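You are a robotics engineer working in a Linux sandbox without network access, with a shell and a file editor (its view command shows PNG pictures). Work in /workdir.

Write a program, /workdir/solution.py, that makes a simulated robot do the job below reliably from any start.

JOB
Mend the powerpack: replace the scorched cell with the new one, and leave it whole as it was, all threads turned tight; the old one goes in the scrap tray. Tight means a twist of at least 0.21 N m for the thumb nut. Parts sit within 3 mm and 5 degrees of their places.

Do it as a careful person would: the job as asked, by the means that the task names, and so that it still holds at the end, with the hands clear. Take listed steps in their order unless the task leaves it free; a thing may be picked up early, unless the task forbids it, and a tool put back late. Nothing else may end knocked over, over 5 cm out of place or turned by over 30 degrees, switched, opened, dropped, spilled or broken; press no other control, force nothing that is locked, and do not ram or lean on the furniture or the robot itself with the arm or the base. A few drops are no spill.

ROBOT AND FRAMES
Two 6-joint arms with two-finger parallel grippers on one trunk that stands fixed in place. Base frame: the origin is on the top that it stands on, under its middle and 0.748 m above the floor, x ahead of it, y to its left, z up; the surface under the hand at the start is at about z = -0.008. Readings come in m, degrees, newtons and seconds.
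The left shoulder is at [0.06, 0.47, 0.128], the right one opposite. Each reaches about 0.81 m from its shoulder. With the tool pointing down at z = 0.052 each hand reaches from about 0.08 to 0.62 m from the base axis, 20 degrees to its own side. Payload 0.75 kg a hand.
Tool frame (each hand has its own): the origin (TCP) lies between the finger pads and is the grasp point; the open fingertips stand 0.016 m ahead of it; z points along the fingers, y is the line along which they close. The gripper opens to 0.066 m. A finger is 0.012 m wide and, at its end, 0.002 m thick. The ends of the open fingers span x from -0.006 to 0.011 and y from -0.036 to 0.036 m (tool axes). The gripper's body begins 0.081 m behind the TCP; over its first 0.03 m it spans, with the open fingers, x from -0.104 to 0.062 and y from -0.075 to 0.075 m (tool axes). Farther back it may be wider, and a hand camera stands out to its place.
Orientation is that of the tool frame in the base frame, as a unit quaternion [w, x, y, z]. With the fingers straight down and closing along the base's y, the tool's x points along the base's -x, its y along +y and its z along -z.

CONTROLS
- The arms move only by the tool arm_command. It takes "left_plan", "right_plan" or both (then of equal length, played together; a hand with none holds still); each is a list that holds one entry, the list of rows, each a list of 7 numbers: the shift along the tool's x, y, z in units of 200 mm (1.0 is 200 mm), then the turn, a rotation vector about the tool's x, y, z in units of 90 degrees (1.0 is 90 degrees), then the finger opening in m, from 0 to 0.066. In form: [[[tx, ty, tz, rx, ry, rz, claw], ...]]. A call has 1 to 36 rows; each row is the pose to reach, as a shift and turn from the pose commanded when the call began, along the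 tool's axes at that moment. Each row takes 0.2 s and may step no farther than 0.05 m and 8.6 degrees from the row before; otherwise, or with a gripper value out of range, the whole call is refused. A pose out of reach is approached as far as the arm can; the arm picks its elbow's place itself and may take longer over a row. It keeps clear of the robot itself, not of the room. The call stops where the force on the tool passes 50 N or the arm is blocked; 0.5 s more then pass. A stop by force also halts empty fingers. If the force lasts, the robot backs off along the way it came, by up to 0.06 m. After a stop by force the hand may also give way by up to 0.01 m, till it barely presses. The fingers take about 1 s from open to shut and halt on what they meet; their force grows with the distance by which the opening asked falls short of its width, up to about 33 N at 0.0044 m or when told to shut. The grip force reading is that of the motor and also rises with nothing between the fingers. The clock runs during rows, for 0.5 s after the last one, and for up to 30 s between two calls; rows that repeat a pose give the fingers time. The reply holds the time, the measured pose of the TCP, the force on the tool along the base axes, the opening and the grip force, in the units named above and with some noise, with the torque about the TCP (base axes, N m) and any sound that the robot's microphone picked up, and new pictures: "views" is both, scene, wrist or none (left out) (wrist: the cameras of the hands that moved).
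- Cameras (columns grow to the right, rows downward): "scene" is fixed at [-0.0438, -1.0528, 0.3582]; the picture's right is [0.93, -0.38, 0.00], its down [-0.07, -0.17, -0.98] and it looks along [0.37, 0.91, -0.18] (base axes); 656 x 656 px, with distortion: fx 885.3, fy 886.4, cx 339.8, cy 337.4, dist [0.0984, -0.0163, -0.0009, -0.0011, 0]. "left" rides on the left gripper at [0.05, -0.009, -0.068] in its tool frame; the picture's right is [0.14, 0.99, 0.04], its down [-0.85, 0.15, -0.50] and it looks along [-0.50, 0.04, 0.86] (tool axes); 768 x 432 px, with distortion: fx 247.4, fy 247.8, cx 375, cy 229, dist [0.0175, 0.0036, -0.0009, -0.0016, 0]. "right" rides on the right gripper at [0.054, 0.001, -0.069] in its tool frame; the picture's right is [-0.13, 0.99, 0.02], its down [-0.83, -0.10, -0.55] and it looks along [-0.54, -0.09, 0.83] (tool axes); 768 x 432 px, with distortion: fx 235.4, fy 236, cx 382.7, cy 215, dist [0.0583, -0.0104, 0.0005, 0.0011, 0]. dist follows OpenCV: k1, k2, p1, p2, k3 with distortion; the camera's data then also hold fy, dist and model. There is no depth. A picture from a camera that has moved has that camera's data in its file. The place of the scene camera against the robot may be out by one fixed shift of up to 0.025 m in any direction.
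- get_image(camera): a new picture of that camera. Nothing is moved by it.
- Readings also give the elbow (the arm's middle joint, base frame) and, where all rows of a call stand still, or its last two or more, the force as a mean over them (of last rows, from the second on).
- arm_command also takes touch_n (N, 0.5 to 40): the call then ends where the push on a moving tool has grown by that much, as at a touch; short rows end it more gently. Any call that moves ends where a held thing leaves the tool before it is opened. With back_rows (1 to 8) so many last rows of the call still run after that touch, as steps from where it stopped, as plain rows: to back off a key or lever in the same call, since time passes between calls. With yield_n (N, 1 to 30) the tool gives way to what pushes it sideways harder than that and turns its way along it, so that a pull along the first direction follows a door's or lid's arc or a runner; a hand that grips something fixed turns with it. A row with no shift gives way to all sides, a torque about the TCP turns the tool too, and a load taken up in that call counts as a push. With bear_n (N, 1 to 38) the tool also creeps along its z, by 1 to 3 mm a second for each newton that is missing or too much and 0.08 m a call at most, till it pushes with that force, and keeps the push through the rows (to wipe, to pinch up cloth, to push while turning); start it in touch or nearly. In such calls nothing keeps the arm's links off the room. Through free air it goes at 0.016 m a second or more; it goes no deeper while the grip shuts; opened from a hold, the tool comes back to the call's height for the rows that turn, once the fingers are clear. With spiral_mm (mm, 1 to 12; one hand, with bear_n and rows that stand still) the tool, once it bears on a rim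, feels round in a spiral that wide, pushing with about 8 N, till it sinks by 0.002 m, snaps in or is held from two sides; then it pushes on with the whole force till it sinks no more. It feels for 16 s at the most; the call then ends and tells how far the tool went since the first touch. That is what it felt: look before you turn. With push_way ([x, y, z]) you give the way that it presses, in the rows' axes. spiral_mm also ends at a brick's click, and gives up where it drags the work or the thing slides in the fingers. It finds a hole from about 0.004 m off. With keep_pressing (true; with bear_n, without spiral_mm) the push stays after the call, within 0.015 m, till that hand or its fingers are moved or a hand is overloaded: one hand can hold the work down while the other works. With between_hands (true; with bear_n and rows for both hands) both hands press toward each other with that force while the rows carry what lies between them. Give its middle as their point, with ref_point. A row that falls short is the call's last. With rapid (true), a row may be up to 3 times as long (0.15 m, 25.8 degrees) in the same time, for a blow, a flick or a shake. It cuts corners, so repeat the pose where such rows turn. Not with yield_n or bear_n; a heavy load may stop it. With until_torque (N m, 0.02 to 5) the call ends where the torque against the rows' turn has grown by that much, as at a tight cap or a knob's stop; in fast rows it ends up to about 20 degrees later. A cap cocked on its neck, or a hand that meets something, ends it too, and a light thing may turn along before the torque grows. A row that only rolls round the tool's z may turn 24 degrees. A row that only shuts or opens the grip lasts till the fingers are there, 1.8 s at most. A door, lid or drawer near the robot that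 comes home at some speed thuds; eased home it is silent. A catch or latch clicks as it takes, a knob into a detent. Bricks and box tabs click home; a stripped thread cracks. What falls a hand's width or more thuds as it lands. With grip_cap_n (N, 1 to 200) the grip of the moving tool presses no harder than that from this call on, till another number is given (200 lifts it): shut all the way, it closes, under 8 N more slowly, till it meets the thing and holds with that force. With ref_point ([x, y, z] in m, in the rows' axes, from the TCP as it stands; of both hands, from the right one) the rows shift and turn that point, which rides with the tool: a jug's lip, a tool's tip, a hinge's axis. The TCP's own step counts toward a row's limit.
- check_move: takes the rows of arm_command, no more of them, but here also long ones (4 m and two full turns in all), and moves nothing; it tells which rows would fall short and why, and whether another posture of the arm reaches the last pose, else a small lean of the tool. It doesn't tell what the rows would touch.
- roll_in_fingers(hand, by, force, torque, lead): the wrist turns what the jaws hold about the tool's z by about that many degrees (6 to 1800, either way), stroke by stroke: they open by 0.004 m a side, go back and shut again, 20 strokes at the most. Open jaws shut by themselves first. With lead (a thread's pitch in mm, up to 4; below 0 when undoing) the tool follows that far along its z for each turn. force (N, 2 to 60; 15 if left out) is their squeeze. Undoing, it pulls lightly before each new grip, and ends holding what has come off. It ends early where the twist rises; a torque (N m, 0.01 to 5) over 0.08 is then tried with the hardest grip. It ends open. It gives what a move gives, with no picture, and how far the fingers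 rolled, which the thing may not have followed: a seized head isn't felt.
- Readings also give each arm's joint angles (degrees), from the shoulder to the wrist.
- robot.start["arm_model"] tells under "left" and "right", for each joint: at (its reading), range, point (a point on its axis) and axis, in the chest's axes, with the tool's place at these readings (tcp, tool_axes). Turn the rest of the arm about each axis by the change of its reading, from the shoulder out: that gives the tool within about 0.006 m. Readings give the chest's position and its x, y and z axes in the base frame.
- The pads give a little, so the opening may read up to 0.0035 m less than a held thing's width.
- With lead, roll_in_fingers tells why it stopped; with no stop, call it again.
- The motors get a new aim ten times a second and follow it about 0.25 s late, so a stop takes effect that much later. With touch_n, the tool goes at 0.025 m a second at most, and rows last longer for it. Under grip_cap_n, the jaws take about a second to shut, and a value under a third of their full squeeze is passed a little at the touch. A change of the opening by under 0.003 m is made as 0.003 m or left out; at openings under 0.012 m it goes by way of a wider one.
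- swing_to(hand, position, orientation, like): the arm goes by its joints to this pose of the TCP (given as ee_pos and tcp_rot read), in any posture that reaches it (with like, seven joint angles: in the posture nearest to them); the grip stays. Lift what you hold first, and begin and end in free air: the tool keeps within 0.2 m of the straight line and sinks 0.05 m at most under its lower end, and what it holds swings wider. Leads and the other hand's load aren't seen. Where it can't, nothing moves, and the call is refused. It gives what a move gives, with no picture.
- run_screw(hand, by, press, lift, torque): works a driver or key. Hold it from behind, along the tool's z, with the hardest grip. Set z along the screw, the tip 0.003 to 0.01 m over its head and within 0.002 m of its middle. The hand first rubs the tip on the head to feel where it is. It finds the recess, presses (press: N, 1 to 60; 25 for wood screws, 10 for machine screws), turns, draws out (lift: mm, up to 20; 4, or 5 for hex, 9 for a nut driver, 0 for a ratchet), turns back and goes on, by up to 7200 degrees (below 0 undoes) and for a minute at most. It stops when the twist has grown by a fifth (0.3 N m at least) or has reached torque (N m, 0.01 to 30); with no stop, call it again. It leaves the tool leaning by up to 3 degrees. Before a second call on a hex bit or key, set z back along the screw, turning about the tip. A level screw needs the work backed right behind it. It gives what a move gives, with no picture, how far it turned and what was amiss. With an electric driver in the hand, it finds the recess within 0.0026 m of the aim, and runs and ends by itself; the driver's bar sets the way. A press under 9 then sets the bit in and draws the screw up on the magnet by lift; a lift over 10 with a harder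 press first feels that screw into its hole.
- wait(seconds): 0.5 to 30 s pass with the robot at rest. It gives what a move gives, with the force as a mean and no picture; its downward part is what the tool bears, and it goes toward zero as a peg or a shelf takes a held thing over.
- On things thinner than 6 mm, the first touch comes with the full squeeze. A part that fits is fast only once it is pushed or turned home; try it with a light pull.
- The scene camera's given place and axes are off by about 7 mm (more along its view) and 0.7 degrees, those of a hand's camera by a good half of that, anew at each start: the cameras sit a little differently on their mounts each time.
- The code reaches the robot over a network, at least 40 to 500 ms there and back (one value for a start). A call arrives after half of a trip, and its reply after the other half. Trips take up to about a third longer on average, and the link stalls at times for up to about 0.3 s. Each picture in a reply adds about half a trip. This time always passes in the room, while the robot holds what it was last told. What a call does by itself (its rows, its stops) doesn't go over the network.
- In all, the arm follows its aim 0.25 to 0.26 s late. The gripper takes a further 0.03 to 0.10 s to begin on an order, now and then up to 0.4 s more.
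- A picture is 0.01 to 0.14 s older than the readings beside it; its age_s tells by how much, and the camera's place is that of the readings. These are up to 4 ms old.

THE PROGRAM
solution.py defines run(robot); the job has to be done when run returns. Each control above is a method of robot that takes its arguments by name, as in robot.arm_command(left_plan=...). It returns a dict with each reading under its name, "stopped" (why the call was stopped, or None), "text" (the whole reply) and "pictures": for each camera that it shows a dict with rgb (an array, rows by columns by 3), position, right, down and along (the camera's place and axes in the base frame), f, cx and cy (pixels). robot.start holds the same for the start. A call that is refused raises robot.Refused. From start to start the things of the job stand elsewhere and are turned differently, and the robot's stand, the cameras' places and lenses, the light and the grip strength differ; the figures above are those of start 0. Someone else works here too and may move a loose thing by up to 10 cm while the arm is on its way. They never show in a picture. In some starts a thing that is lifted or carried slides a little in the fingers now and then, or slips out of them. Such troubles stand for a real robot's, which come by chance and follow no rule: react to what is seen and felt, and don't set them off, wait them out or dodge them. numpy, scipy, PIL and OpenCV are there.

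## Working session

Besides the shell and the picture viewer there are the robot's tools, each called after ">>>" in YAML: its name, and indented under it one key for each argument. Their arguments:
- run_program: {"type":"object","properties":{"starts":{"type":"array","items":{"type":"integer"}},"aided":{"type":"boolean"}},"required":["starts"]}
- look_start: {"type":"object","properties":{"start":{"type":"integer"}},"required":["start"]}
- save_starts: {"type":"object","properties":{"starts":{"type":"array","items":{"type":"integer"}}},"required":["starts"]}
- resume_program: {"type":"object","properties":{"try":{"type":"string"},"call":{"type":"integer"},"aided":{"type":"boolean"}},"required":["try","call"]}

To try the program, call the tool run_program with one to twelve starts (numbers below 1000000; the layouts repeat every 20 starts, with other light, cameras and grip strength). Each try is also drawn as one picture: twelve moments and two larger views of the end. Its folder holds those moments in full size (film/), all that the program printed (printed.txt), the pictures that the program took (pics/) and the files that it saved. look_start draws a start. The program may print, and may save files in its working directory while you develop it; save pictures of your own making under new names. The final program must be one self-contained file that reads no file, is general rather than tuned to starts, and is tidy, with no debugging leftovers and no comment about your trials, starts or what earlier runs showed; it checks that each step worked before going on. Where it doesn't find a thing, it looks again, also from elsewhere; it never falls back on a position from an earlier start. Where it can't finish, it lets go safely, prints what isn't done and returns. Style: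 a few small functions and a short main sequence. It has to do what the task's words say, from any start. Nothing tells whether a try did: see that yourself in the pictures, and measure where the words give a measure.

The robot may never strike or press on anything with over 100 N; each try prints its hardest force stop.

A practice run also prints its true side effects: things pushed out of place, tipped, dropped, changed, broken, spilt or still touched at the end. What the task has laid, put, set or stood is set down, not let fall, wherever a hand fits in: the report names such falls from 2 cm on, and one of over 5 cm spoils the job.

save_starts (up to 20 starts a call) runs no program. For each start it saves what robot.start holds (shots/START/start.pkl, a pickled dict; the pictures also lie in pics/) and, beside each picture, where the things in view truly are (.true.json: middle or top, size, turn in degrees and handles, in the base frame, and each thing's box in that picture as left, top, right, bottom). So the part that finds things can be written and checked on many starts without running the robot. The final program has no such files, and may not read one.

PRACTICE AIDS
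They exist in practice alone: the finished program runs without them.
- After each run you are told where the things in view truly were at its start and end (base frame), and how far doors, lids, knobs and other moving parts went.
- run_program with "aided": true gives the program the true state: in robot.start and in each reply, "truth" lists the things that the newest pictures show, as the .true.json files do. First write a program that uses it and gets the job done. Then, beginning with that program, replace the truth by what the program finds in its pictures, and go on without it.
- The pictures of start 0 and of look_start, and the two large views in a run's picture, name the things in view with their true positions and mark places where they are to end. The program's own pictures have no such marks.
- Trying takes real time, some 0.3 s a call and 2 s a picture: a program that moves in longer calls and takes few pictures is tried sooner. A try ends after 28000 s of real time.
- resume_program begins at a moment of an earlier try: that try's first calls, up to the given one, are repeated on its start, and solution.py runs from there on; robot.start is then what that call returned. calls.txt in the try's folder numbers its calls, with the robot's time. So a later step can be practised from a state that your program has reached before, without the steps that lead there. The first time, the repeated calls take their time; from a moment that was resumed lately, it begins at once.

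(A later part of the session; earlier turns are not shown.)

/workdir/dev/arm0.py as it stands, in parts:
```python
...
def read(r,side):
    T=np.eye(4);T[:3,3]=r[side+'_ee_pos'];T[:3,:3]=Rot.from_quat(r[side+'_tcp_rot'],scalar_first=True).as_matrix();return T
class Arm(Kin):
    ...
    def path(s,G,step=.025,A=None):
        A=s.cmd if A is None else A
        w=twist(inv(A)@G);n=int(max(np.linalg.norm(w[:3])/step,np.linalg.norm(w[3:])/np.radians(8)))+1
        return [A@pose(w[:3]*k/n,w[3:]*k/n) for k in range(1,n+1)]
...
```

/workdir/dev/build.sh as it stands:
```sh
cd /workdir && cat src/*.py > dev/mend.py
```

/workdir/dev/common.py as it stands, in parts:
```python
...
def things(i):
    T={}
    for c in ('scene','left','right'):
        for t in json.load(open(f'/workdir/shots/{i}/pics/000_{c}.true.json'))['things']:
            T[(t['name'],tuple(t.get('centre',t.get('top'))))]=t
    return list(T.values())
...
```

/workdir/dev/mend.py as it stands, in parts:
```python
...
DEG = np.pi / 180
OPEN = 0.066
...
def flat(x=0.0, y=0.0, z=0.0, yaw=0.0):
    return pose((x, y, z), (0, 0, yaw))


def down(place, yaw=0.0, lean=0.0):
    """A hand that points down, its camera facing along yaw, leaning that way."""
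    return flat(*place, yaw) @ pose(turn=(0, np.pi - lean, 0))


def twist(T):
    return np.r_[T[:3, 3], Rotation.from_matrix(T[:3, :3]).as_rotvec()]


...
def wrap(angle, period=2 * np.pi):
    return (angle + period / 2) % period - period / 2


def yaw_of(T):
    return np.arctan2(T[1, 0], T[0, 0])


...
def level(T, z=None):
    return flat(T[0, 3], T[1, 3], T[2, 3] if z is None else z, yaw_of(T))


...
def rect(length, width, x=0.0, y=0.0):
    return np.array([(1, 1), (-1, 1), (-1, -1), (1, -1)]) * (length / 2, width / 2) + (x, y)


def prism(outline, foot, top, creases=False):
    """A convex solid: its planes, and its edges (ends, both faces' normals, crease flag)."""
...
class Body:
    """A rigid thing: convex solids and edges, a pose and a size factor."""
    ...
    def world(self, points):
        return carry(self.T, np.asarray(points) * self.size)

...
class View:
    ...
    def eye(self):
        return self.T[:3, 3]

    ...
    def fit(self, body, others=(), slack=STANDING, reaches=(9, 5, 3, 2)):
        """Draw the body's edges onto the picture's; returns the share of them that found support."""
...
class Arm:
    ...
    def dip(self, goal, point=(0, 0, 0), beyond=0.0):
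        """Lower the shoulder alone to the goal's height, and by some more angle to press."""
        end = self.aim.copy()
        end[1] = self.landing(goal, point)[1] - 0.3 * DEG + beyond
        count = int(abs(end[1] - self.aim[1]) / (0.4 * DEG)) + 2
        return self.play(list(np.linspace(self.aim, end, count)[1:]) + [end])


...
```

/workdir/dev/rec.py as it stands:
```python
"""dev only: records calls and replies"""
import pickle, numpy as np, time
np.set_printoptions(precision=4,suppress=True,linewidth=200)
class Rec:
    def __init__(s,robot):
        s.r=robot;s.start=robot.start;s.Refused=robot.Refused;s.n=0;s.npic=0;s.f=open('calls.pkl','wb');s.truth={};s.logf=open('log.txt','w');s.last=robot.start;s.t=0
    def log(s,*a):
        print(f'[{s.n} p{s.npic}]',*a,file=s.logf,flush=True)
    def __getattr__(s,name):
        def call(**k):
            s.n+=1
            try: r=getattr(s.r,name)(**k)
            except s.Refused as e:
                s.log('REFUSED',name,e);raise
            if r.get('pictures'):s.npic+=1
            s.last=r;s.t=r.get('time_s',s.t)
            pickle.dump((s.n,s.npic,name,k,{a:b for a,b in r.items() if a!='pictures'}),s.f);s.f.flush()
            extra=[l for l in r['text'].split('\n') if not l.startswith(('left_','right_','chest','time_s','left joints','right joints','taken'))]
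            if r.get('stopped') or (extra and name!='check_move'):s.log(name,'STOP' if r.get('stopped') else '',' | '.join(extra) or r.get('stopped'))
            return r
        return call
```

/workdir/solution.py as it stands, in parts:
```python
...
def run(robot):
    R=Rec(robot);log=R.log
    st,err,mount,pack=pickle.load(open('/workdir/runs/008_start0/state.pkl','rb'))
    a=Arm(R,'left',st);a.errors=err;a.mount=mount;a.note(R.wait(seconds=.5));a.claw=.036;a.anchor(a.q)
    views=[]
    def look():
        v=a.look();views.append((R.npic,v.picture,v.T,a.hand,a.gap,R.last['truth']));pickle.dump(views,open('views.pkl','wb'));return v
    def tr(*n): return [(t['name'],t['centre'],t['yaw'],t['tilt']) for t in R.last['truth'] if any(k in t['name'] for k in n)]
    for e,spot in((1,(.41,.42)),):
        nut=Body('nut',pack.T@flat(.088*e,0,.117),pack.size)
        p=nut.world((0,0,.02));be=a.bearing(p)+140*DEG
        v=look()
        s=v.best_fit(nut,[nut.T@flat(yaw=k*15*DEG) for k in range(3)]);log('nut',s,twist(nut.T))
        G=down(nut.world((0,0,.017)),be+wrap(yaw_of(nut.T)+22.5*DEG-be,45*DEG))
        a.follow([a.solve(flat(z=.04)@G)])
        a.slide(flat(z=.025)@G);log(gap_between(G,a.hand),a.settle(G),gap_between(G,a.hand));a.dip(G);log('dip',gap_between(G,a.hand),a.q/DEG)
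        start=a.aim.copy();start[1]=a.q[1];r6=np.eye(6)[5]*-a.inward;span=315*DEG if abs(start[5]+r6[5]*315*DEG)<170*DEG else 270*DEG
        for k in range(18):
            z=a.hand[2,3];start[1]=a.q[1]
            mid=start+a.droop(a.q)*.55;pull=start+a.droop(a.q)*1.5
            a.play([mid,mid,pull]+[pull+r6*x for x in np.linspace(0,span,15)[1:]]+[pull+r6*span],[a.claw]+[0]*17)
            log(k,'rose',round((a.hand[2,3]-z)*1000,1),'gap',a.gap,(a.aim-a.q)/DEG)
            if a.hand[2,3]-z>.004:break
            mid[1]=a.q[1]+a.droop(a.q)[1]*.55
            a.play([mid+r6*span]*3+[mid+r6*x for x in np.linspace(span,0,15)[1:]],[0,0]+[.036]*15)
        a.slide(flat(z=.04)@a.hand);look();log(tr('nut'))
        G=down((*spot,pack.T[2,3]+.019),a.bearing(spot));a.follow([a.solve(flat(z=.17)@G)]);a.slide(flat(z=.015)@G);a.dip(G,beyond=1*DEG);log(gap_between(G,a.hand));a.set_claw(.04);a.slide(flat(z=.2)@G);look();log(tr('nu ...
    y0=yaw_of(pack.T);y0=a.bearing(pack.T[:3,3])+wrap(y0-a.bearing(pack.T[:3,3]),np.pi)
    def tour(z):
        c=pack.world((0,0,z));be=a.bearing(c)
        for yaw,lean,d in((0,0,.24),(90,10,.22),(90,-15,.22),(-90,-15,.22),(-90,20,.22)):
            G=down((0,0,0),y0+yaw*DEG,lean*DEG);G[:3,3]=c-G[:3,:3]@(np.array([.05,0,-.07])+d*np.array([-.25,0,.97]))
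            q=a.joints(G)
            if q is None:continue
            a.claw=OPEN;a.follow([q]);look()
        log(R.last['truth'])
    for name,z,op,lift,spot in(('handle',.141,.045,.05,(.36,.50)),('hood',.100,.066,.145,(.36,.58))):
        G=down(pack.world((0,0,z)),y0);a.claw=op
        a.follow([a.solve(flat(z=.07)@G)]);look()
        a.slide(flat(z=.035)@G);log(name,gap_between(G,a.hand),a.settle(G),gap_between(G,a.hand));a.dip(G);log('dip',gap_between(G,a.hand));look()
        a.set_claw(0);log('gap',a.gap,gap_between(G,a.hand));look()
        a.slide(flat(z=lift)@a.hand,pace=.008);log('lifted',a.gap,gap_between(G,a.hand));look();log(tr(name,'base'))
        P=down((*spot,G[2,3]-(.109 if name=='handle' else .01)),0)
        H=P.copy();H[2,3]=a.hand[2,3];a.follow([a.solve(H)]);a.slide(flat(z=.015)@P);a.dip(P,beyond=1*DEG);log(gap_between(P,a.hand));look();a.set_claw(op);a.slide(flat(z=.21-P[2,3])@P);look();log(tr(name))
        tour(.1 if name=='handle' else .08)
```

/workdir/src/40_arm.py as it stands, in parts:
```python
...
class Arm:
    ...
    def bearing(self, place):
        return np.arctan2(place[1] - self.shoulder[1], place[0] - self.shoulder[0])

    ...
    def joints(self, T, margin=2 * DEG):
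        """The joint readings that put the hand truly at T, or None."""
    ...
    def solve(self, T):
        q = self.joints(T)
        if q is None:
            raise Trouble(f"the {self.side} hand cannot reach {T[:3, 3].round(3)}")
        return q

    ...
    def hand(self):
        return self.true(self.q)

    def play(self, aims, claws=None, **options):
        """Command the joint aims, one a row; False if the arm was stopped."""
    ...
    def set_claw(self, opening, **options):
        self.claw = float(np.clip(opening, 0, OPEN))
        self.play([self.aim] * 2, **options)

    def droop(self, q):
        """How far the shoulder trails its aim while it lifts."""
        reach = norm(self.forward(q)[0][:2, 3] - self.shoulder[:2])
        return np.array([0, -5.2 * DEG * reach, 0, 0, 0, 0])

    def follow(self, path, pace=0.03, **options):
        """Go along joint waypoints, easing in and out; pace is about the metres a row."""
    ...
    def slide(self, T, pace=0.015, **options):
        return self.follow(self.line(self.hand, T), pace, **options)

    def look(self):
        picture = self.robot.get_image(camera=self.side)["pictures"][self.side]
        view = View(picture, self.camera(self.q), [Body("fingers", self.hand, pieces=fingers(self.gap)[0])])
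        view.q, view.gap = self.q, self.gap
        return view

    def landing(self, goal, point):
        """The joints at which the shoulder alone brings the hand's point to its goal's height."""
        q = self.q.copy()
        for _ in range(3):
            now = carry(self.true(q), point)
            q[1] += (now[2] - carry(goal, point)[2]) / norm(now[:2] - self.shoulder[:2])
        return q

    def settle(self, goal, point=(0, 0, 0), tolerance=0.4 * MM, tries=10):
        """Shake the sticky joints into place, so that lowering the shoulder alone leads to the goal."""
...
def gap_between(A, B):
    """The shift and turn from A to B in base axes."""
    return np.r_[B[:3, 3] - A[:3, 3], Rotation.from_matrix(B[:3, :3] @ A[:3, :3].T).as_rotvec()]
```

View /tmp/a.png

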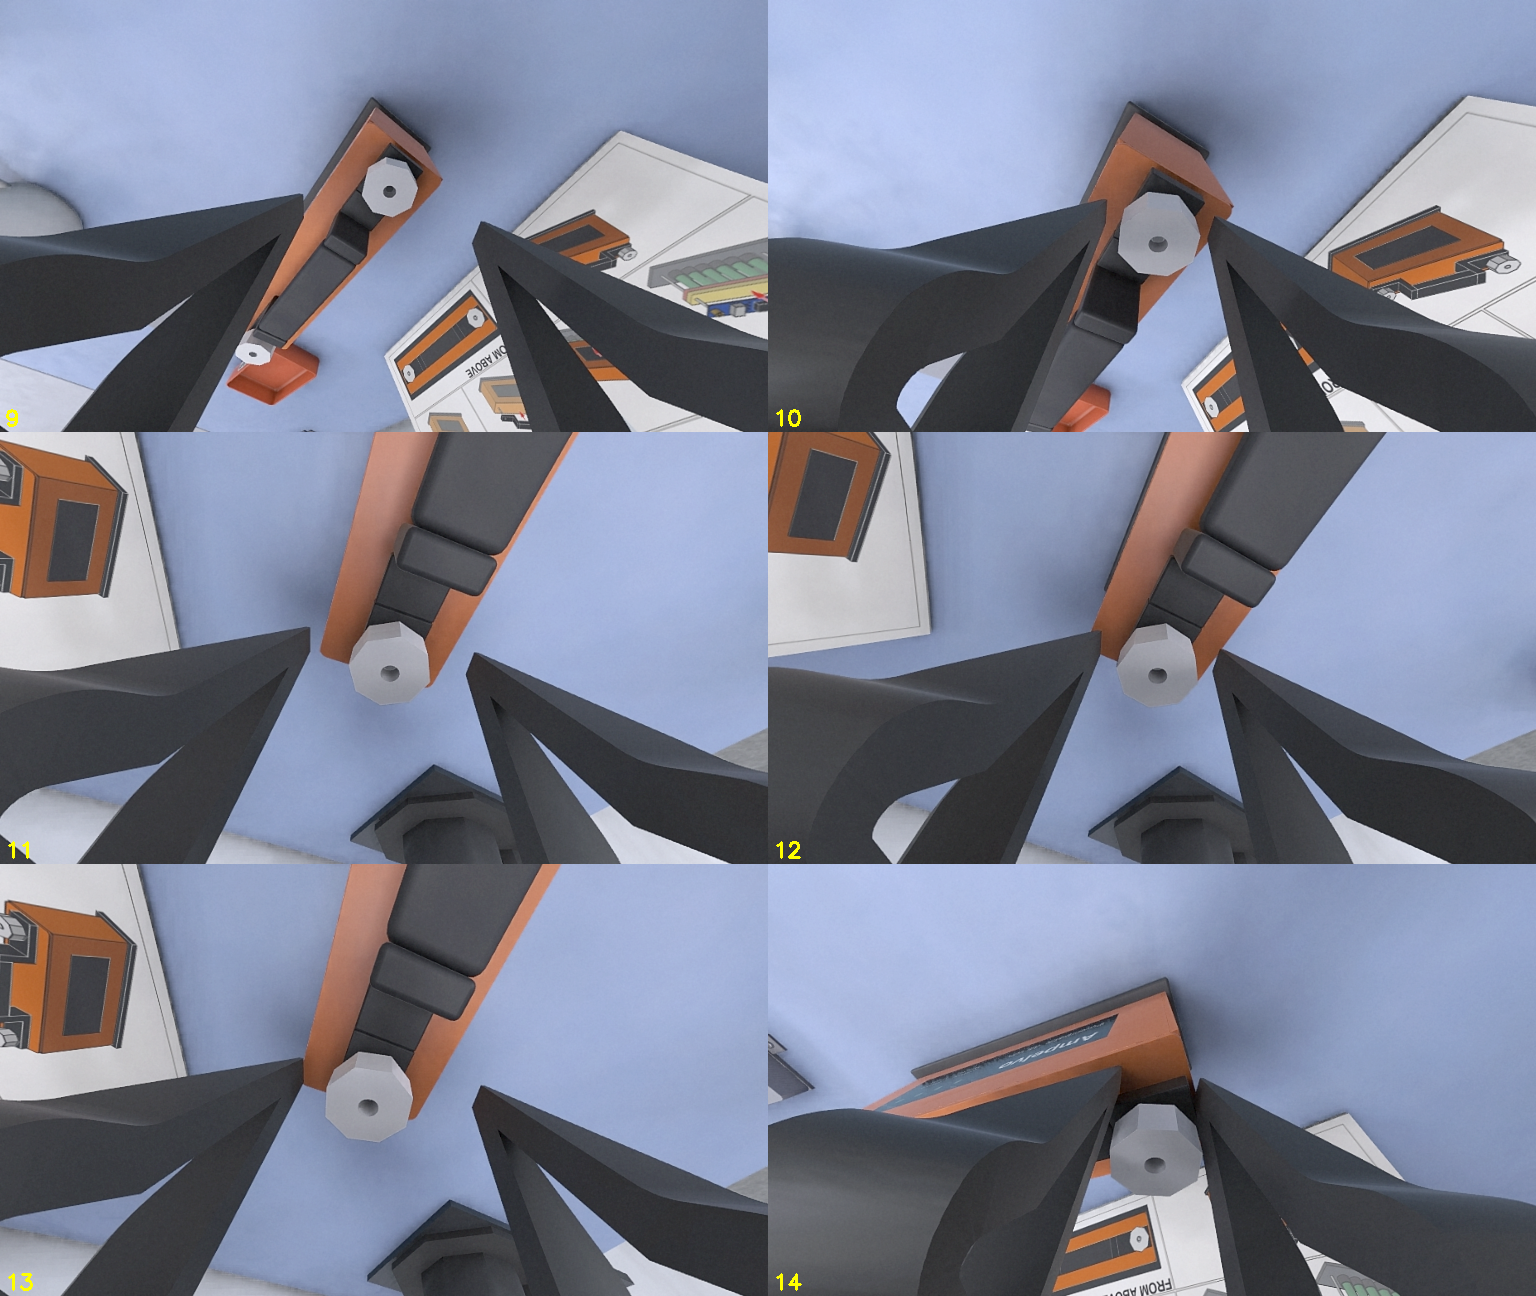

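```bash
cd /workdir && python3 - <<'E'
s=open('src/40_arm.py').read()
s=s.replace("""    def landing(self""","""    def hover(self, goal, height):
        \"\"\"The goal's joints with only the shoulder raised.\"\"\"
        return self.solve(goal) - np.eye(6)[1] * height / norm(goal[:2, 3] - self.shoulder[:2])

    def landing(self""")
open('src/40_arm.py','w').write(s)
s=open('solution.py').read()
s=s.replace("a.bearing(p)+140*DEG","a.bearing(p)-148*DEG")
s=s.replace("""        a.follow([a.solve(flat(z=.04)@G)])
        a.slide(flat(z=.025)@G);""","""        a.follow([a.hover(G,.05)]);a.follow([a.hover(G,.025)]);""")
s=s.replace("a.slide(flat(z=.035)@G);","a.follow([a.hover(G,.03)]);")
s=s.replace("a.slide(flat(z=.04)@a.hand);look()","a.follow([a.hover(a.hand,.05)]);look()")
open('solution.py','w').write(s)
E
sh dev/build.sh; ls runs/010_start0/pics
```

```text
077_left.json
077_left.png
080_left.json
080_left.png
```

>>> resume_program:
  try: "009_start0"
  call: 57
  aided: true

```text
start 0: the program ran to its end; ended at 374 s after 85 calls; force stops 3, the hardest at 56 N; side effects: none; picture: runs/011_start0/film.png
truly, at the start (base frame, m): powerpack base middle [0.36, 0.121, 0.056], turned -78.0 degrees; cell middle [0.404, -0.053, 0.024], turned 66.0 degrees; pack hood middle [0.36, 0.121, 0.051], turned -78.0 degrees; carrying handle middle [0.36, 0.121, 0.118], turned -78.0 degrees; thumb nut middle [0.341, 0.207, 0.117], turned -78.0 degrees; thumb nut middle [0.379, 0.035, 0.117], turned -78.0 degrees; pack scrap top [0.503, -0.176, -0.005], turned -84.0 degrees; mug middle [0.134, -0.137, 0.039], turned 141.0 degrees; scrap tray middle [0.503, -0.176, 0.006], turned -84.0 degrees; leaflet middle [0.62, 0.21, 0.118], turned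 -72.0 degrees
truly, at the end (base frame, m): powerpack base middle [0.468, 0.455, 0.056], turned -139.0 degrees; cell middle [0.404, -0.053, 0.024], turned 66.0 degrees; pack hood middle [0.468, 0.455, 0.051], turned -140.0 degrees; carrying handle middle [0.468, 0.455, 0.118], turned -139.0 degrees; thumb nut middle [0.345, 0.43, 0.0], turned -170.0 degrees; thumb nut middle [0.401, 0.398, 0.119], turned -76.0 degrees; pack scrap top [0.503, -0.176, -0.005], turned -84.0 degrees; leaflet middle [0.621, 0.21, 0.118], turned -72.0 degrees; scrap tray middle [0.503, -0.176, 0.006], turned -84.0 degrees; mug middle [0.134, -0.137, 0.039], turned 141.0 degrees
```

```bash
cd /workdir && cat runs/011_start0/log.txt | cut -c1-260 | head -24; ls runs/011_start0/pics | head -5; cat > dev/show.py <<'E'
import sys,glob,cv2,numpy as np,os
# show.py run n n n ...  -> /tmp/a.png
if os.path.exists('/tmp/a.png'):os.remove('/tmp/a.png')
run=glob.glob(f'/workdir/runs/{sys.argv[1]}*')[0];ims=[]
pics=[p for p in sorted(glob.glob(f'{run}/pics/*.png'),key=lambda s:int(s.split('/')[-1].split('_')[0]))]
first=pics[0].split('/')[-1].split('_')[0];pics=[p for p in pics if p.split('/')[-1].split('_')[0]!=first] if first=='000' or os.environ.get('SKIP','1')=='1' else pics
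for n in sys.argv[2:]:
    if n[0]=='f':f=glob.glob(f'{run}/film/{int(n[1:]):02d}_*.png')[0]
    else:f=(glob.glob(f'{run}/dbg/{int(n):03d}.jpg') or pics[int(n)-1:])[0]
    im=cv2.imread(f)
    k=min(768/im.shape[1],432/im.shape[0]);im=cv2.resize(im,None,fx=k,fy=k,interpolation=cv2.INTER_AREA)
    if f.endswith('png'):im=(255*(im/255.)**.75).astype('uint8')
    o=np.zeros((432,768,3),'uint8');o[:im.shape[0],:im.shape[1]]=im
    cv2.putText(o,n,(5,425),0,.7,(0,255,255),2);ims.append(o)
if len(ims)%2:ims.append(ims[0]*0)
cv2.imwrite('/tmp/a.png',np.vstack([np.hstack(ims[k:k+2]) for k in range(0,len(ims),2)]))
E
python3 dev/show.py 011 1 2 f5 f6
```

```text
[3 p1] nut 0.6312089092970924 [ 0.3782  0.0359  0.1094  0.0032  0.0043 -1.3574]
[10 p1] [-0.0007  0.0015  0.0202 -0.0276 -0.0223  0.0015] True [-0.0005  0.0002  0.0205 -0.0332 -0.0248  0.0012]
[11 p1] dip [-0.0013  0.0007 -0.0013  0.0015  0.0025  0.0016] [  53.7628   41.732    45.9476   -1.6567   94.8583 -137.1868]
[12 p1] 0 rose 2.6 gap 0.0258 [ 0.0723 -4.0392 -0.5452 -0.0141 -0.1871  0.3267]
[14 p1] 1 rose 2.1 gap 0.0258 [ 0.0406 -3.6389 -0.7392 -0.1985  0.0418  0.5745]
[16 p1] 2 rose 4.8 gap 0.0258 [ 0.0524 -3.3419 -1.1639 -0.0687  0.1976  0.5887]
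[17 p1] arm_command STOP stops so far: 1, the hardest at 50 N | stopped in row 5 (left hand): the force on the tool passed its limit at 50 N (the readings are from after the stop); the commanded pose is now the measured one
[18 p2] [('thumb nut', [0.354, 0.419, 0.0], -167.0, 0), ('thumb nut', [0.376, 0.037, 0.123], 12.0, 1)]
[19 p2] arm_command  stops so far: 1, the hardest at 50 N
[20 p2] arm_command STOP stops so far: 2, the hardest at 56 N | stopped in row 10 (left hand): the force on the tool passed its limit at 56 N (the readings are from after the stop); the commanded pose is now the measured one
[21 p2] arm_command STOP stops so far: 3, the hardest at 56 N | stopped in row 18 (left hand): the force on the tool passed its limit at 50 N (the readings are from after the stop); the commanded pose is now the measured one
[21 p2] [-0.0048 -0.0218  0.1182 -0.0738 -0.0011 -0.0246]
[22 p2] arm_command  stops so far: 3, the hardest at 56 N
[23 p2] arm_command  stops so far: 3, the hardest at 56 N
[24 p3] [('thumb nut', [0.345, 0.43, 0.0], -170.0, 0), ('thumb nut', [0.401, 0.398, 0.119], -76.0, 0)]
[25 p3] arm_command  stops so far: 3, the hardest at 56 N
[27 p4] arm_command  stops so far: 3, the hardest at 56 N
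[28 p4] arm_command  stops so far: 3, the hardest at 56 N
[29 p4] arm_command  stops so far: 3, the hardest at 56 N
[30 p4] arm_command  stops so far: 3, the hardest at 56 N
[31 p4] arm_command  stops so far: 3, the hardest at 56 N
[32 p4] arm_command  stops so far: 3, the hardest at 56 N
[33 p4] arm_command  stops so far: 3, the hardest at 56 N
[34 p4] arm_command  stops so far: 3, the hardest at 56 N
078_left.json
078_left.png
081_left.json
081_left.png
100_left.json
```

View /tmp/a.png

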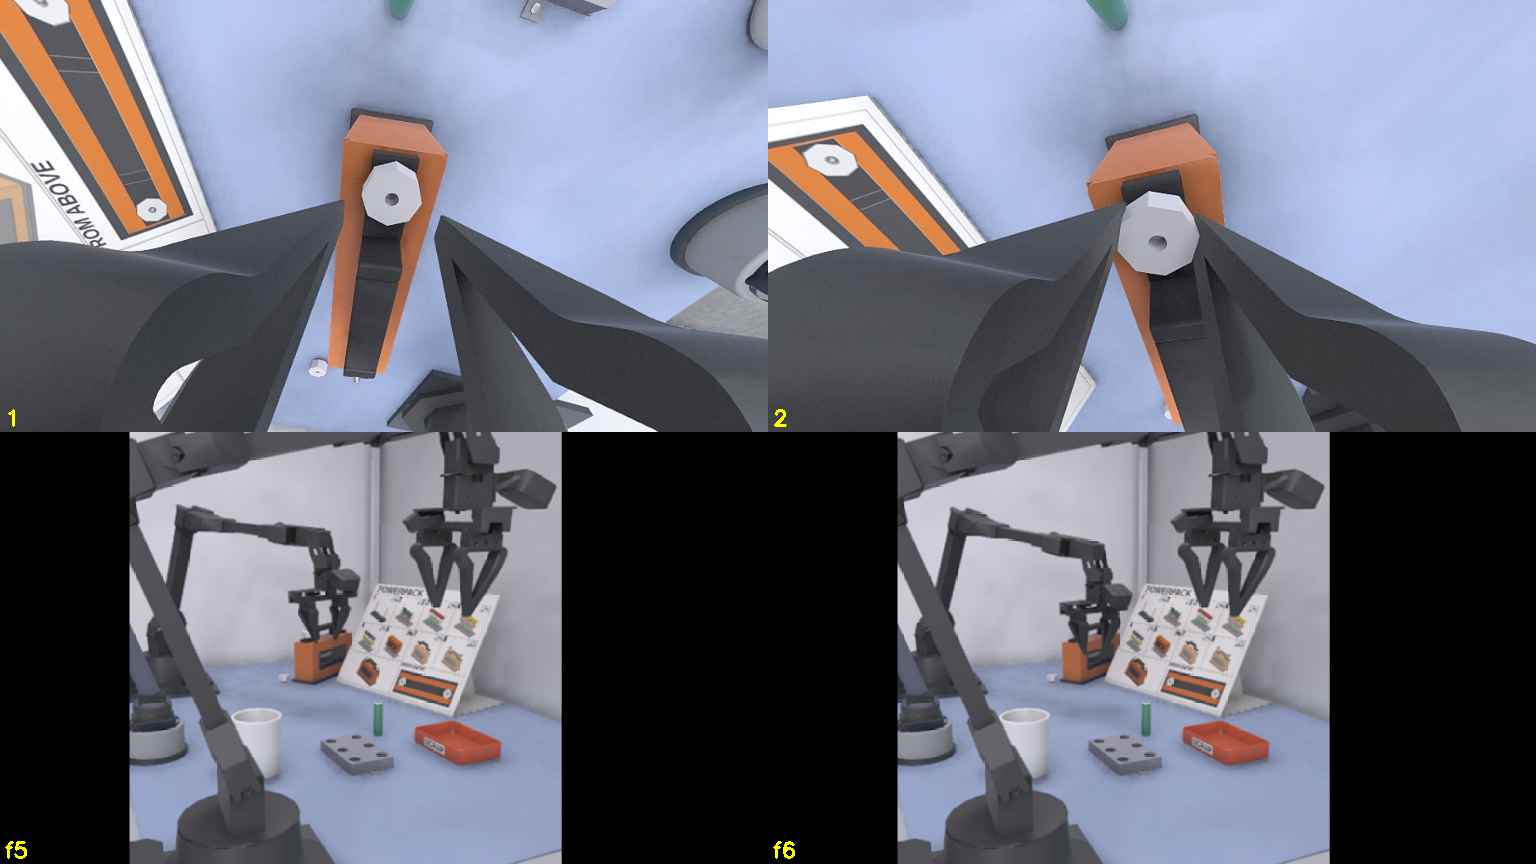

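```bash
cd /workdir && python3 - <<'E'
s=open('solution.py').read()
s=s.replace("pull=start+a.droop(a.q)*1.5","pull=start+a.droop(a.q)*.7").replace("if a.hand[2,3]-z>.004:break","if k==8:break")
s=s.replace("[0,0]+[.036]*15)\n","[0,0]+[.036]*15)\n            if k>3:look();log(tr('nut','base'))\n")
open('solution.py','w').write(s)
import sys;sys.path.insert(0,'dev')
from common import *
for i in range(20):
    T={t['name']:t for t in things(i)}
    b=T.get('powerpack base') or T.get('pack hood');c=np.array(b['centre'][:2]);y=np.radians(b['yaw']);d=.088*np.array([np.cos(y),np.sin(y)])
    L=np.array([.06,.47]);Rr=L*[1,-1];n=np.linalg.norm
    be=np.degrees(np.arctan2(*(c-L)[::-1]))
    o=lambda k:(T[k]['centre'][:2],round(n(T[k]['centre'][:2]-L),2),round(n(T[k]['centre'][:2]-Rr),2)) if k in T else None
    print(i,c,'yaw',b['yaw'],'bear %.0f'%be,'L %.2f %.2f R %.2f %.2f'%(n(c-d-L),n(c+d-L),n(c-d-Rr),n(c+d-Rr)),'cell',*(o('cell') or ()),'tray',*(o('scrap tray') or ()),'leaf',T['leaflet']['centre'][:2],T['leaflet']['yaw'])
E
sed -i 's/if r.get(.stopped.) or (extra and/extra=[l for l in extra if not l.startswith("stops so far")]\n            if r.get("stopped") or (extra and/' dev/rec.py
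```

```text
0 [0.36  0.121] yaw -78.0 bear -49 L 0.39 0.54 R 0.73 0.60 cell [0.404, -0.053] 0.63 0.54 tray [0.503, -0.176] 0.78 0.53 leaf [0.62, 0.21] -72.0
1 [0.177 0.019] yaw -90.0 bear -75 L 0.38 0.55 R 0.59 0.42 cell [0.354, -0.132] 0.67 0.45 tray [0.336, 0.028] 0.52 0.57 leaf [0.562, 0.119] -80.0Traceback (most recent call last):
  File "<stdin>", line 13, in <module>
KeyError: 'leaflet'
```

>>> resume_program:
  try: "009_start0"
  call: 57
  aided: true

```text
start 0: the program ran to its end; ended at 403 s after 92 calls; force stops 0; side effects: none; picture: runs/012_start0/film.png
truly, at the start (base frame, m): powerpack base middle [0.36, 0.121, 0.056], turned -78.0 degrees; cell middle [0.404, -0.053, 0.024], turned 66.0 degrees; pack hood middle [0.36, 0.121, 0.051], turned -78.0 degrees; carrying handle middle [0.36, 0.121, 0.118], turned -78.0 degrees; thumb nut middle [0.341, 0.207, 0.117], turned -78.0 degrees; thumb nut middle [0.379, 0.035, 0.117], turned -78.0 degrees; pack scrap top [0.503, -0.176, -0.005], turned -84.0 degrees; mug middle [0.134, -0.137, 0.039], turned 141.0 degrees; scrap tray middle [0.503, -0.176, 0.006], turned -84.0 degrees; leaflet middle [0.62, 0.21, 0.118], turned -72.0 degrees
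truly, at the end (base frame, m): powerpack base middle [0.358, 0.122, 0.056], turned -79.0 degrees; cell middle [0.346, 0.183, 0.034], turned -79.0 degrees; cell middle [0.351, 0.159, 0.034], turned -79.0 degrees; cell middle [0.356, 0.134, 0.034], turned -79.0 degrees; cell middle [0.361, 0.11, 0.034], turned -79.0 degrees; cell middle [0.404, -0.053, 0.024], turned 66.0 degrees; cell middle [0.37, 0.061, 0.034], turned -79.0 degrees; contact bar middle [0.358, 0.122, 0.071], turned -79.0 degrees; spacer pad middle [0.358, 0.122, 0.08], turned -79.0 degrees; charging board middle [0.358, 0.122, 0.091], turned -79.0 degrees; pack hood middle [0.353, 0.578, 0.041], turned 0.0 degrees; carrying handle middle [0.351, 0.499, 0.009], turned 0.0 degrees; thumb nut middle [0.354, 0.419, 0.0], turned -167.0 degrees; thumb nut middle [0.403, 0.42, 0.0], turned 105.0 degrees; scorched cell middle [0.365, 0.085, 0.034], turned -79.0 degrees; pack scrap top [0.503, -0.176, -0.005], turned -84.0 degrees
```

```bash
cd /workdir && cat runs/012_start0/log.txt | cut -c1-230 | head -44; tail -1 runs/012_start0/log.txt | tr '}' '\n' | grep -E 'bar|pad|board|scorch|base'; python3 dev/show.py 012 14 15 16 17 18 19
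```

```text
[3 p1] nut 0.6312089092970924 [ 0.3782  0.0359  0.1094  0.0032  0.0043 -1.3574]
[9 p1] [-0.0004  0.0012  0.0236 -0.0346 -0.0258  0.0029] True [-0.0005  0.0001  0.0236 -0.0389 -0.0272  0.0013]
[10 p1] dip [-0.0003 -0.0007  0.0005 -0.0072 -0.0033  0.0016] [  53.7558   41.6202   45.7936   -1.6301   94.5268 -137.1898]
[11 p1] 0 rose 0.4 gap 0.0258 [-0.0504 -1.8379 -0.7404  0.2682  0.1347  0.1727]
[13 p1] 1 rose 0.5 gap 0.026 [-0.0634 -1.8842 -0.248   0.2138 -0.2084  0.4439]
[15 p1] 2 rose 0.6 gap 0.026 [-0.0465 -1.9004 -0.228   0.2794 -0.3293  0.4985]
[17 p1] 3 rose 0.5 gap 0.0261 [-0.1397 -1.8868 -0.3442  0.2802 -0.1147  0.2638]
[19 p1] 4 rose 0.4 gap 0.026 [-0.1573 -1.8567 -0.3667  0.1155  0.0177  0.3842]
[21 p2] [('powerpack base', [0.359, 0.122, 0.056], -78.0, 0), ('thumb nut', [0.354, 0.419, 0.0], -167.0, 0), ('thumb nut', [0.377, 0.036, 0.121], -171.0, 0)]
[22 p2] 5 rose 0.3 gap 0.026 [-0.1148 -1.7588 -0.4564  0.2202 -0.0948  0.4158]
[24 p3] [('powerpack base', [0.359, 0.122, 0.056], -78.0, 0), ('thumb nut', [0.354, 0.419, 0.0], -167.0, 0), ('thumb nut', [0.377, 0.036, 0.121], 100.0, 0)]
[25 p3] 6 rose 1.7 gap 0.026 [-0.0359 -1.9379 -0.4974  0.2942 -0.1938  0.601 ]
[27 p4] [('powerpack base', [0.36, 0.122, 0.056], -78.0, 0), ('thumb nut', [0.354, 0.419, 0.0], -167.0, 0), ('thumb nut', [0.378, 0.036, 0.122], 11.0, 0)]
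[28 p4] 7 rose 0.4 gap 0.026 [ 0.0135 -1.8094 -0.2222  0.0857 -0.1226  0.1235]
[30 p5] [('powerpack base', [0.36, 0.122, 0.056], -78.0, 0), ('thumb nut', [0.354, 0.419, 0.0], -167.0, 0), ('thumb nut', [0.378, 0.036, 0.123], -80.0, 0)]
[31 p5] 8 rose 0.4 gap 0.026 [ 0.053  -1.9453 -0.2729  0.0875 -0.147   0.1873]
[33 p6] [('thumb nut', [0.354, 0.419, 0.0], -167.0, 0), ('thumb nut', [0.377, 0.038, 0.171], -170.0, 6)]
[36 p6] [-0.002   0.0001  0.0086  0.0025  0.0196 -0.0013]
[39 p7] [('thumb nut', [0.354, 0.419, 0.0], -167.0, 0), ('thumb nut', [0.403, 0.42, 0.0], 105.0, 0)]
[45 p8] handle [-0.0002  0.0013  0.0312 -0.0466 -0.0409  0.0012] True [-0.0005  0.0011  0.0278 -0.047  -0.0443  0.002 ]
[46 p8] dip [ 0.0001  0.0003  0.0032 -0.0082 -0.0101  0.0025]
[48 p9] gap 0.0229 [-0.0002  0.0006  0.0002 -0.0012 -0.0044  0.0024]
[50 p10] lifted 0.0229 [-0.0017  0.002   0.0431  0.0137  0.0111 -0.0012]
[51 p11] [('powerpack base', [0.359, 0.122, 0.056], -78.0, 0), ('carrying handle', [0.358, 0.124, 0.161], -78.0, 1)]
[54 p11] [-0.0041  0.0001  0.0001 -0.0032  0.0489 -0.0039]
[58 p13] [('carrying handle', [0.351, 0.499, 0.009], 0.0, 0)]
[66 p17] [{'name': 'powerpack base', 'centre': [0.359, 0.122, 0.056], 'size': [0.22, 0.072, 0.13], 'yaw': -78.0, 'tilt': 0, 'foot_top_z': [-0.008, 0.121]}, {'name': 'cell', 'centre': [0.404, -0.053, 0.024], 'size': [0.018, 0.018, 
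[69 p18] hood [ 0.0006 -0.0008  0.0293 -0.0434 -0.0405 -0.0018] True [ 0.0006 -0.0008  0.0293 -0.0434 -0.0405 -0.0018]
[70 p18] dip [-0.0006  0.0006  0.0001  0.0005 -0.0005 -0.0024]
[72 p19] gap 0.0556 [-0.0012  0.0015 -0.0025  0.0088  0.005  -0.0027]
[74 p20] lifted 0.0556 [-0.0013  0.0023  0.1341  0.0255  0.0162 -0.0003]
[75 p21] [('powerpack base', [0.358, 0.122, 0.056], -79.0, 0), ('pack hood', [0.358, 0.123, 0.188], -78.0, 1)]
[78 p21] [-0.0023 -0.0006 -0.002  -0.0136  0.0489 -0.0034]
[82 p23] [('pack hood', [0.353, 0.578, 0.041], 0.0, 0)]
[92 p28] [{'name': 'powerpack base', 'centre': [0.358, 0.122, 0.056], 'size': [0.22, 0.072, 0.13], 'yaw': -79.0, 'tilt': 0, 'foot_top_z': [-0.008, 0.121]}, {'name': 'cell', 'centre': [0.346, 0.183, 0.034], 'size': [0.018, 0.018, 0
[92 p28] [{'name': 'powerpack base', 'centre': [0.358, 0.122, 0.056], 'size': [0.22, 0.072, 0.13], 'yaw': -79.0, 'tilt': 0, 'foot_top_z': [-0.008, 0.121]
, {'name': 'contact bar', 'centre': [0.358, 0.122, 0.071], 'size': [0.196, 0.036, 0.008], 'yaw': -79.0, 'tilt': 0, 'foot_top_z': [0.067, 0.075]
, {'name': 'spacer pad', 'centre': [0.358, 0.122, 0.08], 'size': [0.196, 0.036, 0.01], 'yaw': -79.0, 'tilt': 0, 'foot_top_z': [0.075, 0.085]
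, {'name': 'charging board', 'centre': [0.358, 0.122, 0.091], 'size': [0.196, 0.04, 0.013], 'yaw': -79.0, 'tilt': 0, 'foot_top_z': [0.085, 0.098]
, {'name': 'scorched cell', 'centre': [0.365, 0.085, 0.034], 'size': [0.018, 0.018, 0.065], 'yaw': -79.0, 'tilt': 0, 'foot_top_z': [0.002, 0.067]
```

```bash
cd /workdir && python3 dev/show.py 012 11 21 24 25 26 27
```

```text
(no output)
```

View /tmp/a.png

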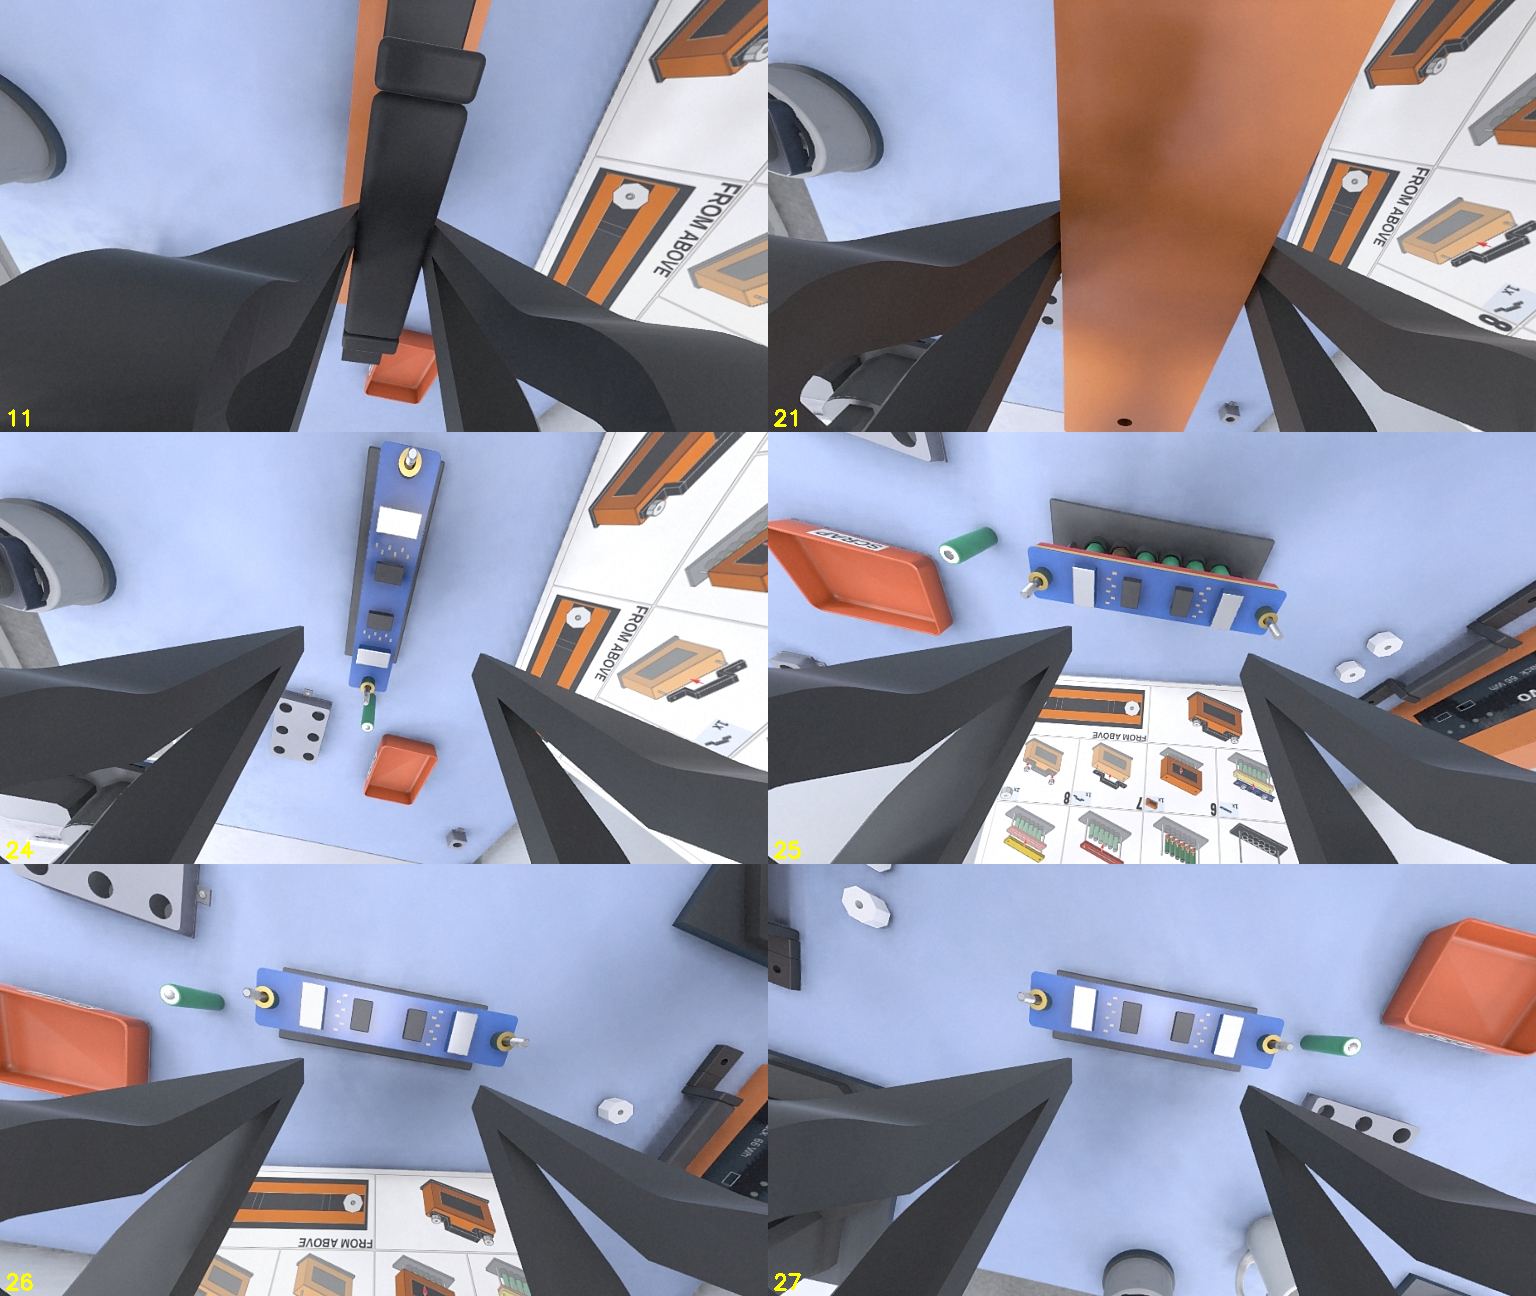

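```bash
cd /workdir && python3 - <<'E'
s=open('solution.py').read()
i=s.index("    for e,spot in((1,")
s=s[:i].replace("a.claw=.036;","a.claw=.066;")+'''    y0=yaw_of(pack.T);y0=a.bearing(pack.T[:3,3])+wrap(y0-a.bearing(pack.T[:3,3]),np.pi)
    def tour(c,y0,L):
        for yaw,lean,d in L:
            G=down((0,0,0),y0+yaw*DEG,lean*DEG);G[:3,3]=c-G[:3,:3]@(np.array([.05,0,-.07])+d*np.array([-.25,0,.97]))
            q=a.joints(G)
            if q is None:continue
            a.claw=OPEN;a.follow([q]);v=look()
        return v
    base=Body('base',pack.T,pack.size);top=Body('b',pack.T@flat(z=.093),1.,[prism(rect(196,40),-18,4)])
    v=tour(pack.world((0,0,.08)),y0,((90,10,.22),));log(v.fit(base,[top]),twist(base.T));pack.T=level(base.T,pack.T[2,3])
    for name,z0,op,spot in(('board',.093,.052,(.10,.15)),('pad',.083,.05,(.17,.15)),('bar',.075,.05,(.24,.15))):
        G=down(pack.world((0,0,z0+(.013 if name!='pad' else .019))),yaw_of(pack.T));a.claw=op
        a.follow([a.solve(flat(z=.07)@G)]);look()
        a.follow([a.hover(G,.03)]);log(name,gap_between(G,a.hand),a.settle(G),gap_between(G,a.hand));a.dip(G);log('dip',gap_between(G,a.hand));look()
        a.aim[1]=a.aim[1];mid=a.aim.copy();mid[1]=(a.q+.55*a.droop(a.q))[1]
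        a.play([mid]*3,[op,0,0]);log('gap',a.gap,gap_between(G,a.hand));look()
        a.slide(flat(z=.15-z0)@a.hand,pace=.008);log('lifted',a.gap,gap_between(G,a.hand));look();log(tr(name,'base'))
        P=down((*spot,G[2,3]-z0),-90*DEG)
        H=P.copy();H[2,3]=a.hand[2,3];a.follow([a.solve(H)]);a.follow([a.hover(P,.025)]);a.dip(P,beyond=.5*DEG);log(gap_between(P,a.hand));look();a.set_claw(op);a.slide(flat(z=.19-P[2,3])@P);look();log(tr(name))
        tour(pack.world((0,0,.08)),y0,((90,10,.2),(90,-15,.19)))
    tour(pack.world((0,0,.05)),y0,((90,35,.22),(0,0,.22),(45,20,.22)))
    tour(np.array([.17,.15,0]),-90*DEG,((90,-10,.27),(90,-10,.16),(0,-10,.16),(0,0,.27)))
    tour(np.array([.36,.5,0]),0,((0,-10,.27),(90,-10,.25),(-90,0,.25)))
    log(R.last['truth'])
'''
open('solution.py','w').write(s)
E
tail -1 runs/012_start0/calls.txt
```

```text
149 402.5 s get_image
```

>>> resume_program:
  try: "012_start0"
  call: 149
  aided: true

```text
start 0: the program ran to its end; ended at 598 s after 91 calls; force stops 0; side effects: none; picture: runs/013_start0/film.png
truly, at the start (base frame, m): powerpack base middle [0.36, 0.121, 0.056], turned -78.0 degrees; cell middle [0.404, -0.053, 0.024], turned 66.0 degrees; pack hood middle [0.36, 0.121, 0.051], turned -78.0 degrees; carrying handle middle [0.36, 0.121, 0.118], turned -78.0 degrees; thumb nut middle [0.341, 0.207, 0.117], turned -78.0 degrees; thumb nut middle [0.379, 0.035, 0.117], turned -78.0 degrees; pack scrap top [0.503, -0.176, -0.005], turned -84.0 degrees; mug middle [0.134, -0.137, 0.039], turned 141.0 degrees; scrap tray middle [0.503, -0.176, 0.006], turned -84.0 degrees; leaflet middle [0.62, 0.21, 0.118], turned -72.0 degrees
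truly, at the end (base frame, m): powerpack base middle [0.355, 0.123, 0.056], turned -80.0 degrees; cell middle [0.345, 0.184, 0.034], turned -80.0 degrees; cell middle [0.349, 0.159, 0.034], turned -80.0 degrees; cell middle [0.353, 0.135, 0.034], turned -80.0 degrees; cell middle [0.358, 0.11, 0.034], turned -80.0 degrees; cell middle [0.404, -0.053, 0.024], turned 66.0 degrees; cell middle [0.367, 0.062, 0.034], turned -80.0 degrees; contact bar middle [0.241, 0.149, -0.004], turned -90.0 degrees; spacer pad middle [0.169, 0.15, -0.003], turned -90.0 degrees; charging board middle [0.102, 0.15, -0.002], turned -90.0 degrees; pack hood middle [0.353, 0.577, 0.041], turned 0.0 degrees; carrying handle middle [0.351, 0.499, 0.009], turned 0.0 degrees; thumb nut middle [0.354, 0.419, 0.0], turned -167.0 degrees; thumb nut middle [0.403, 0.421, 0.0], turned 104.0 degrees; scorched cell middle [0.362, 0.086, 0.034], turned -80.0 degrees; pack scrap top [0.503, -0.176, -0.005], turned -84.0 degrees
```

```bash
cd /workdir && cat runs/013_start0/log.txt | cut -c1-170 | head -22; python3 dev/show.py 013 5 13 16 24 26 30 31 34
```

```text
[5 p1] 0.8249079679092113 [ 0.359   0.1217 -0.0083  0.0007 -0.0041 -1.3818]
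[12 p2] board [-0.0002 -0.0005  0.0301 -0.046  -0.0432 -0.0013] True [ 0.0009 -0.0006  0.0293 -0.0526 -0.0421 -0.0012]
[13 p2] dip [ 0.0001 -0.0008  0.0027 -0.011  -0.0055 -0.0028]
[15 p3] gap 0.0389 [ 0.0001 -0.0006  0.0025 -0.0092 -0.0063 -0.0031]
[17 p4] lifted 0.0389 [-0.0026  0.0016  0.053   0.0013  0.0047 -0.0061]
[18 p5] [('powerpack base', [0.357, 0.122, 0.056], -79.0, 0), ('charging board', [0.355, 0.125, 0.142], -79.0, 1)]
[21 p5] [ 0.0001 -0.0006  0.0033 -0.0057  0.0005 -0.0005]
[25 p7] [('charging board', [0.102, 0.15, -0.002], -90.0, 0)]
[34 p10] pad [ 0.0015 -0.0007  0.0306 -0.0456 -0.0424  0.0016] True [ 0.0006 -0.0011  0.0274 -0.0498 -0.0416 -0.0011]
[35 p10] dip [-0.     -0.0004  0.0022 -0.008  -0.0078 -0.0028]
[37 p11] gap 0.0349 [-0.0005  0.0001  0.0021 -0.0058 -0.0046 -0.0026]
[39 p12] lifted 0.0349 [-0.003   0.0012  0.0639  0.0024  0.0057 -0.0064]
[40 p13] [('powerpack base', [0.356, 0.122, 0.056], -79.0, 0), ('spacer pad', [0.355, 0.124, 0.141], -79.0, 1)]
[43 p13] [-0.0003 -0.0002  0.0026 -0.0064 -0.0032  0.0026]
[47 p15] [('spacer pad', [0.169, 0.15, -0.003], -90.0, 0)]
[54 p18] bar [ 0.0014 -0.0012  0.0307 -0.0462 -0.0411  0.0007] True [ 0.0014 -0.0012  0.0307 -0.0462 -0.0411  0.0007]
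[55 p18] dip [-0.0007  0.0004 -0.0003  0.0016  0.0005  0.0009]
[57 p19] gap 0.0351 [-0.0013  0.0007 -0.0004  0.0038  0.0026  0.0015]
[59 p20] lifted 0.0351 [-0.0039  0.002   0.0682  0.0152  0.0151 -0.0025]
[60 p21] [('powerpack base', [0.355, 0.123, 0.056], -80.0, 0), ('contact bar', [0.354, 0.124, 0.139], -80.0, 1)]
[63 p21] [ 0.0003  0.0001  0.0031 -0.0052 -0.0042 -0.0018]
[67 p23] [('contact bar', [0.241, 0.149, -0.004], -90.0, 0)]
```

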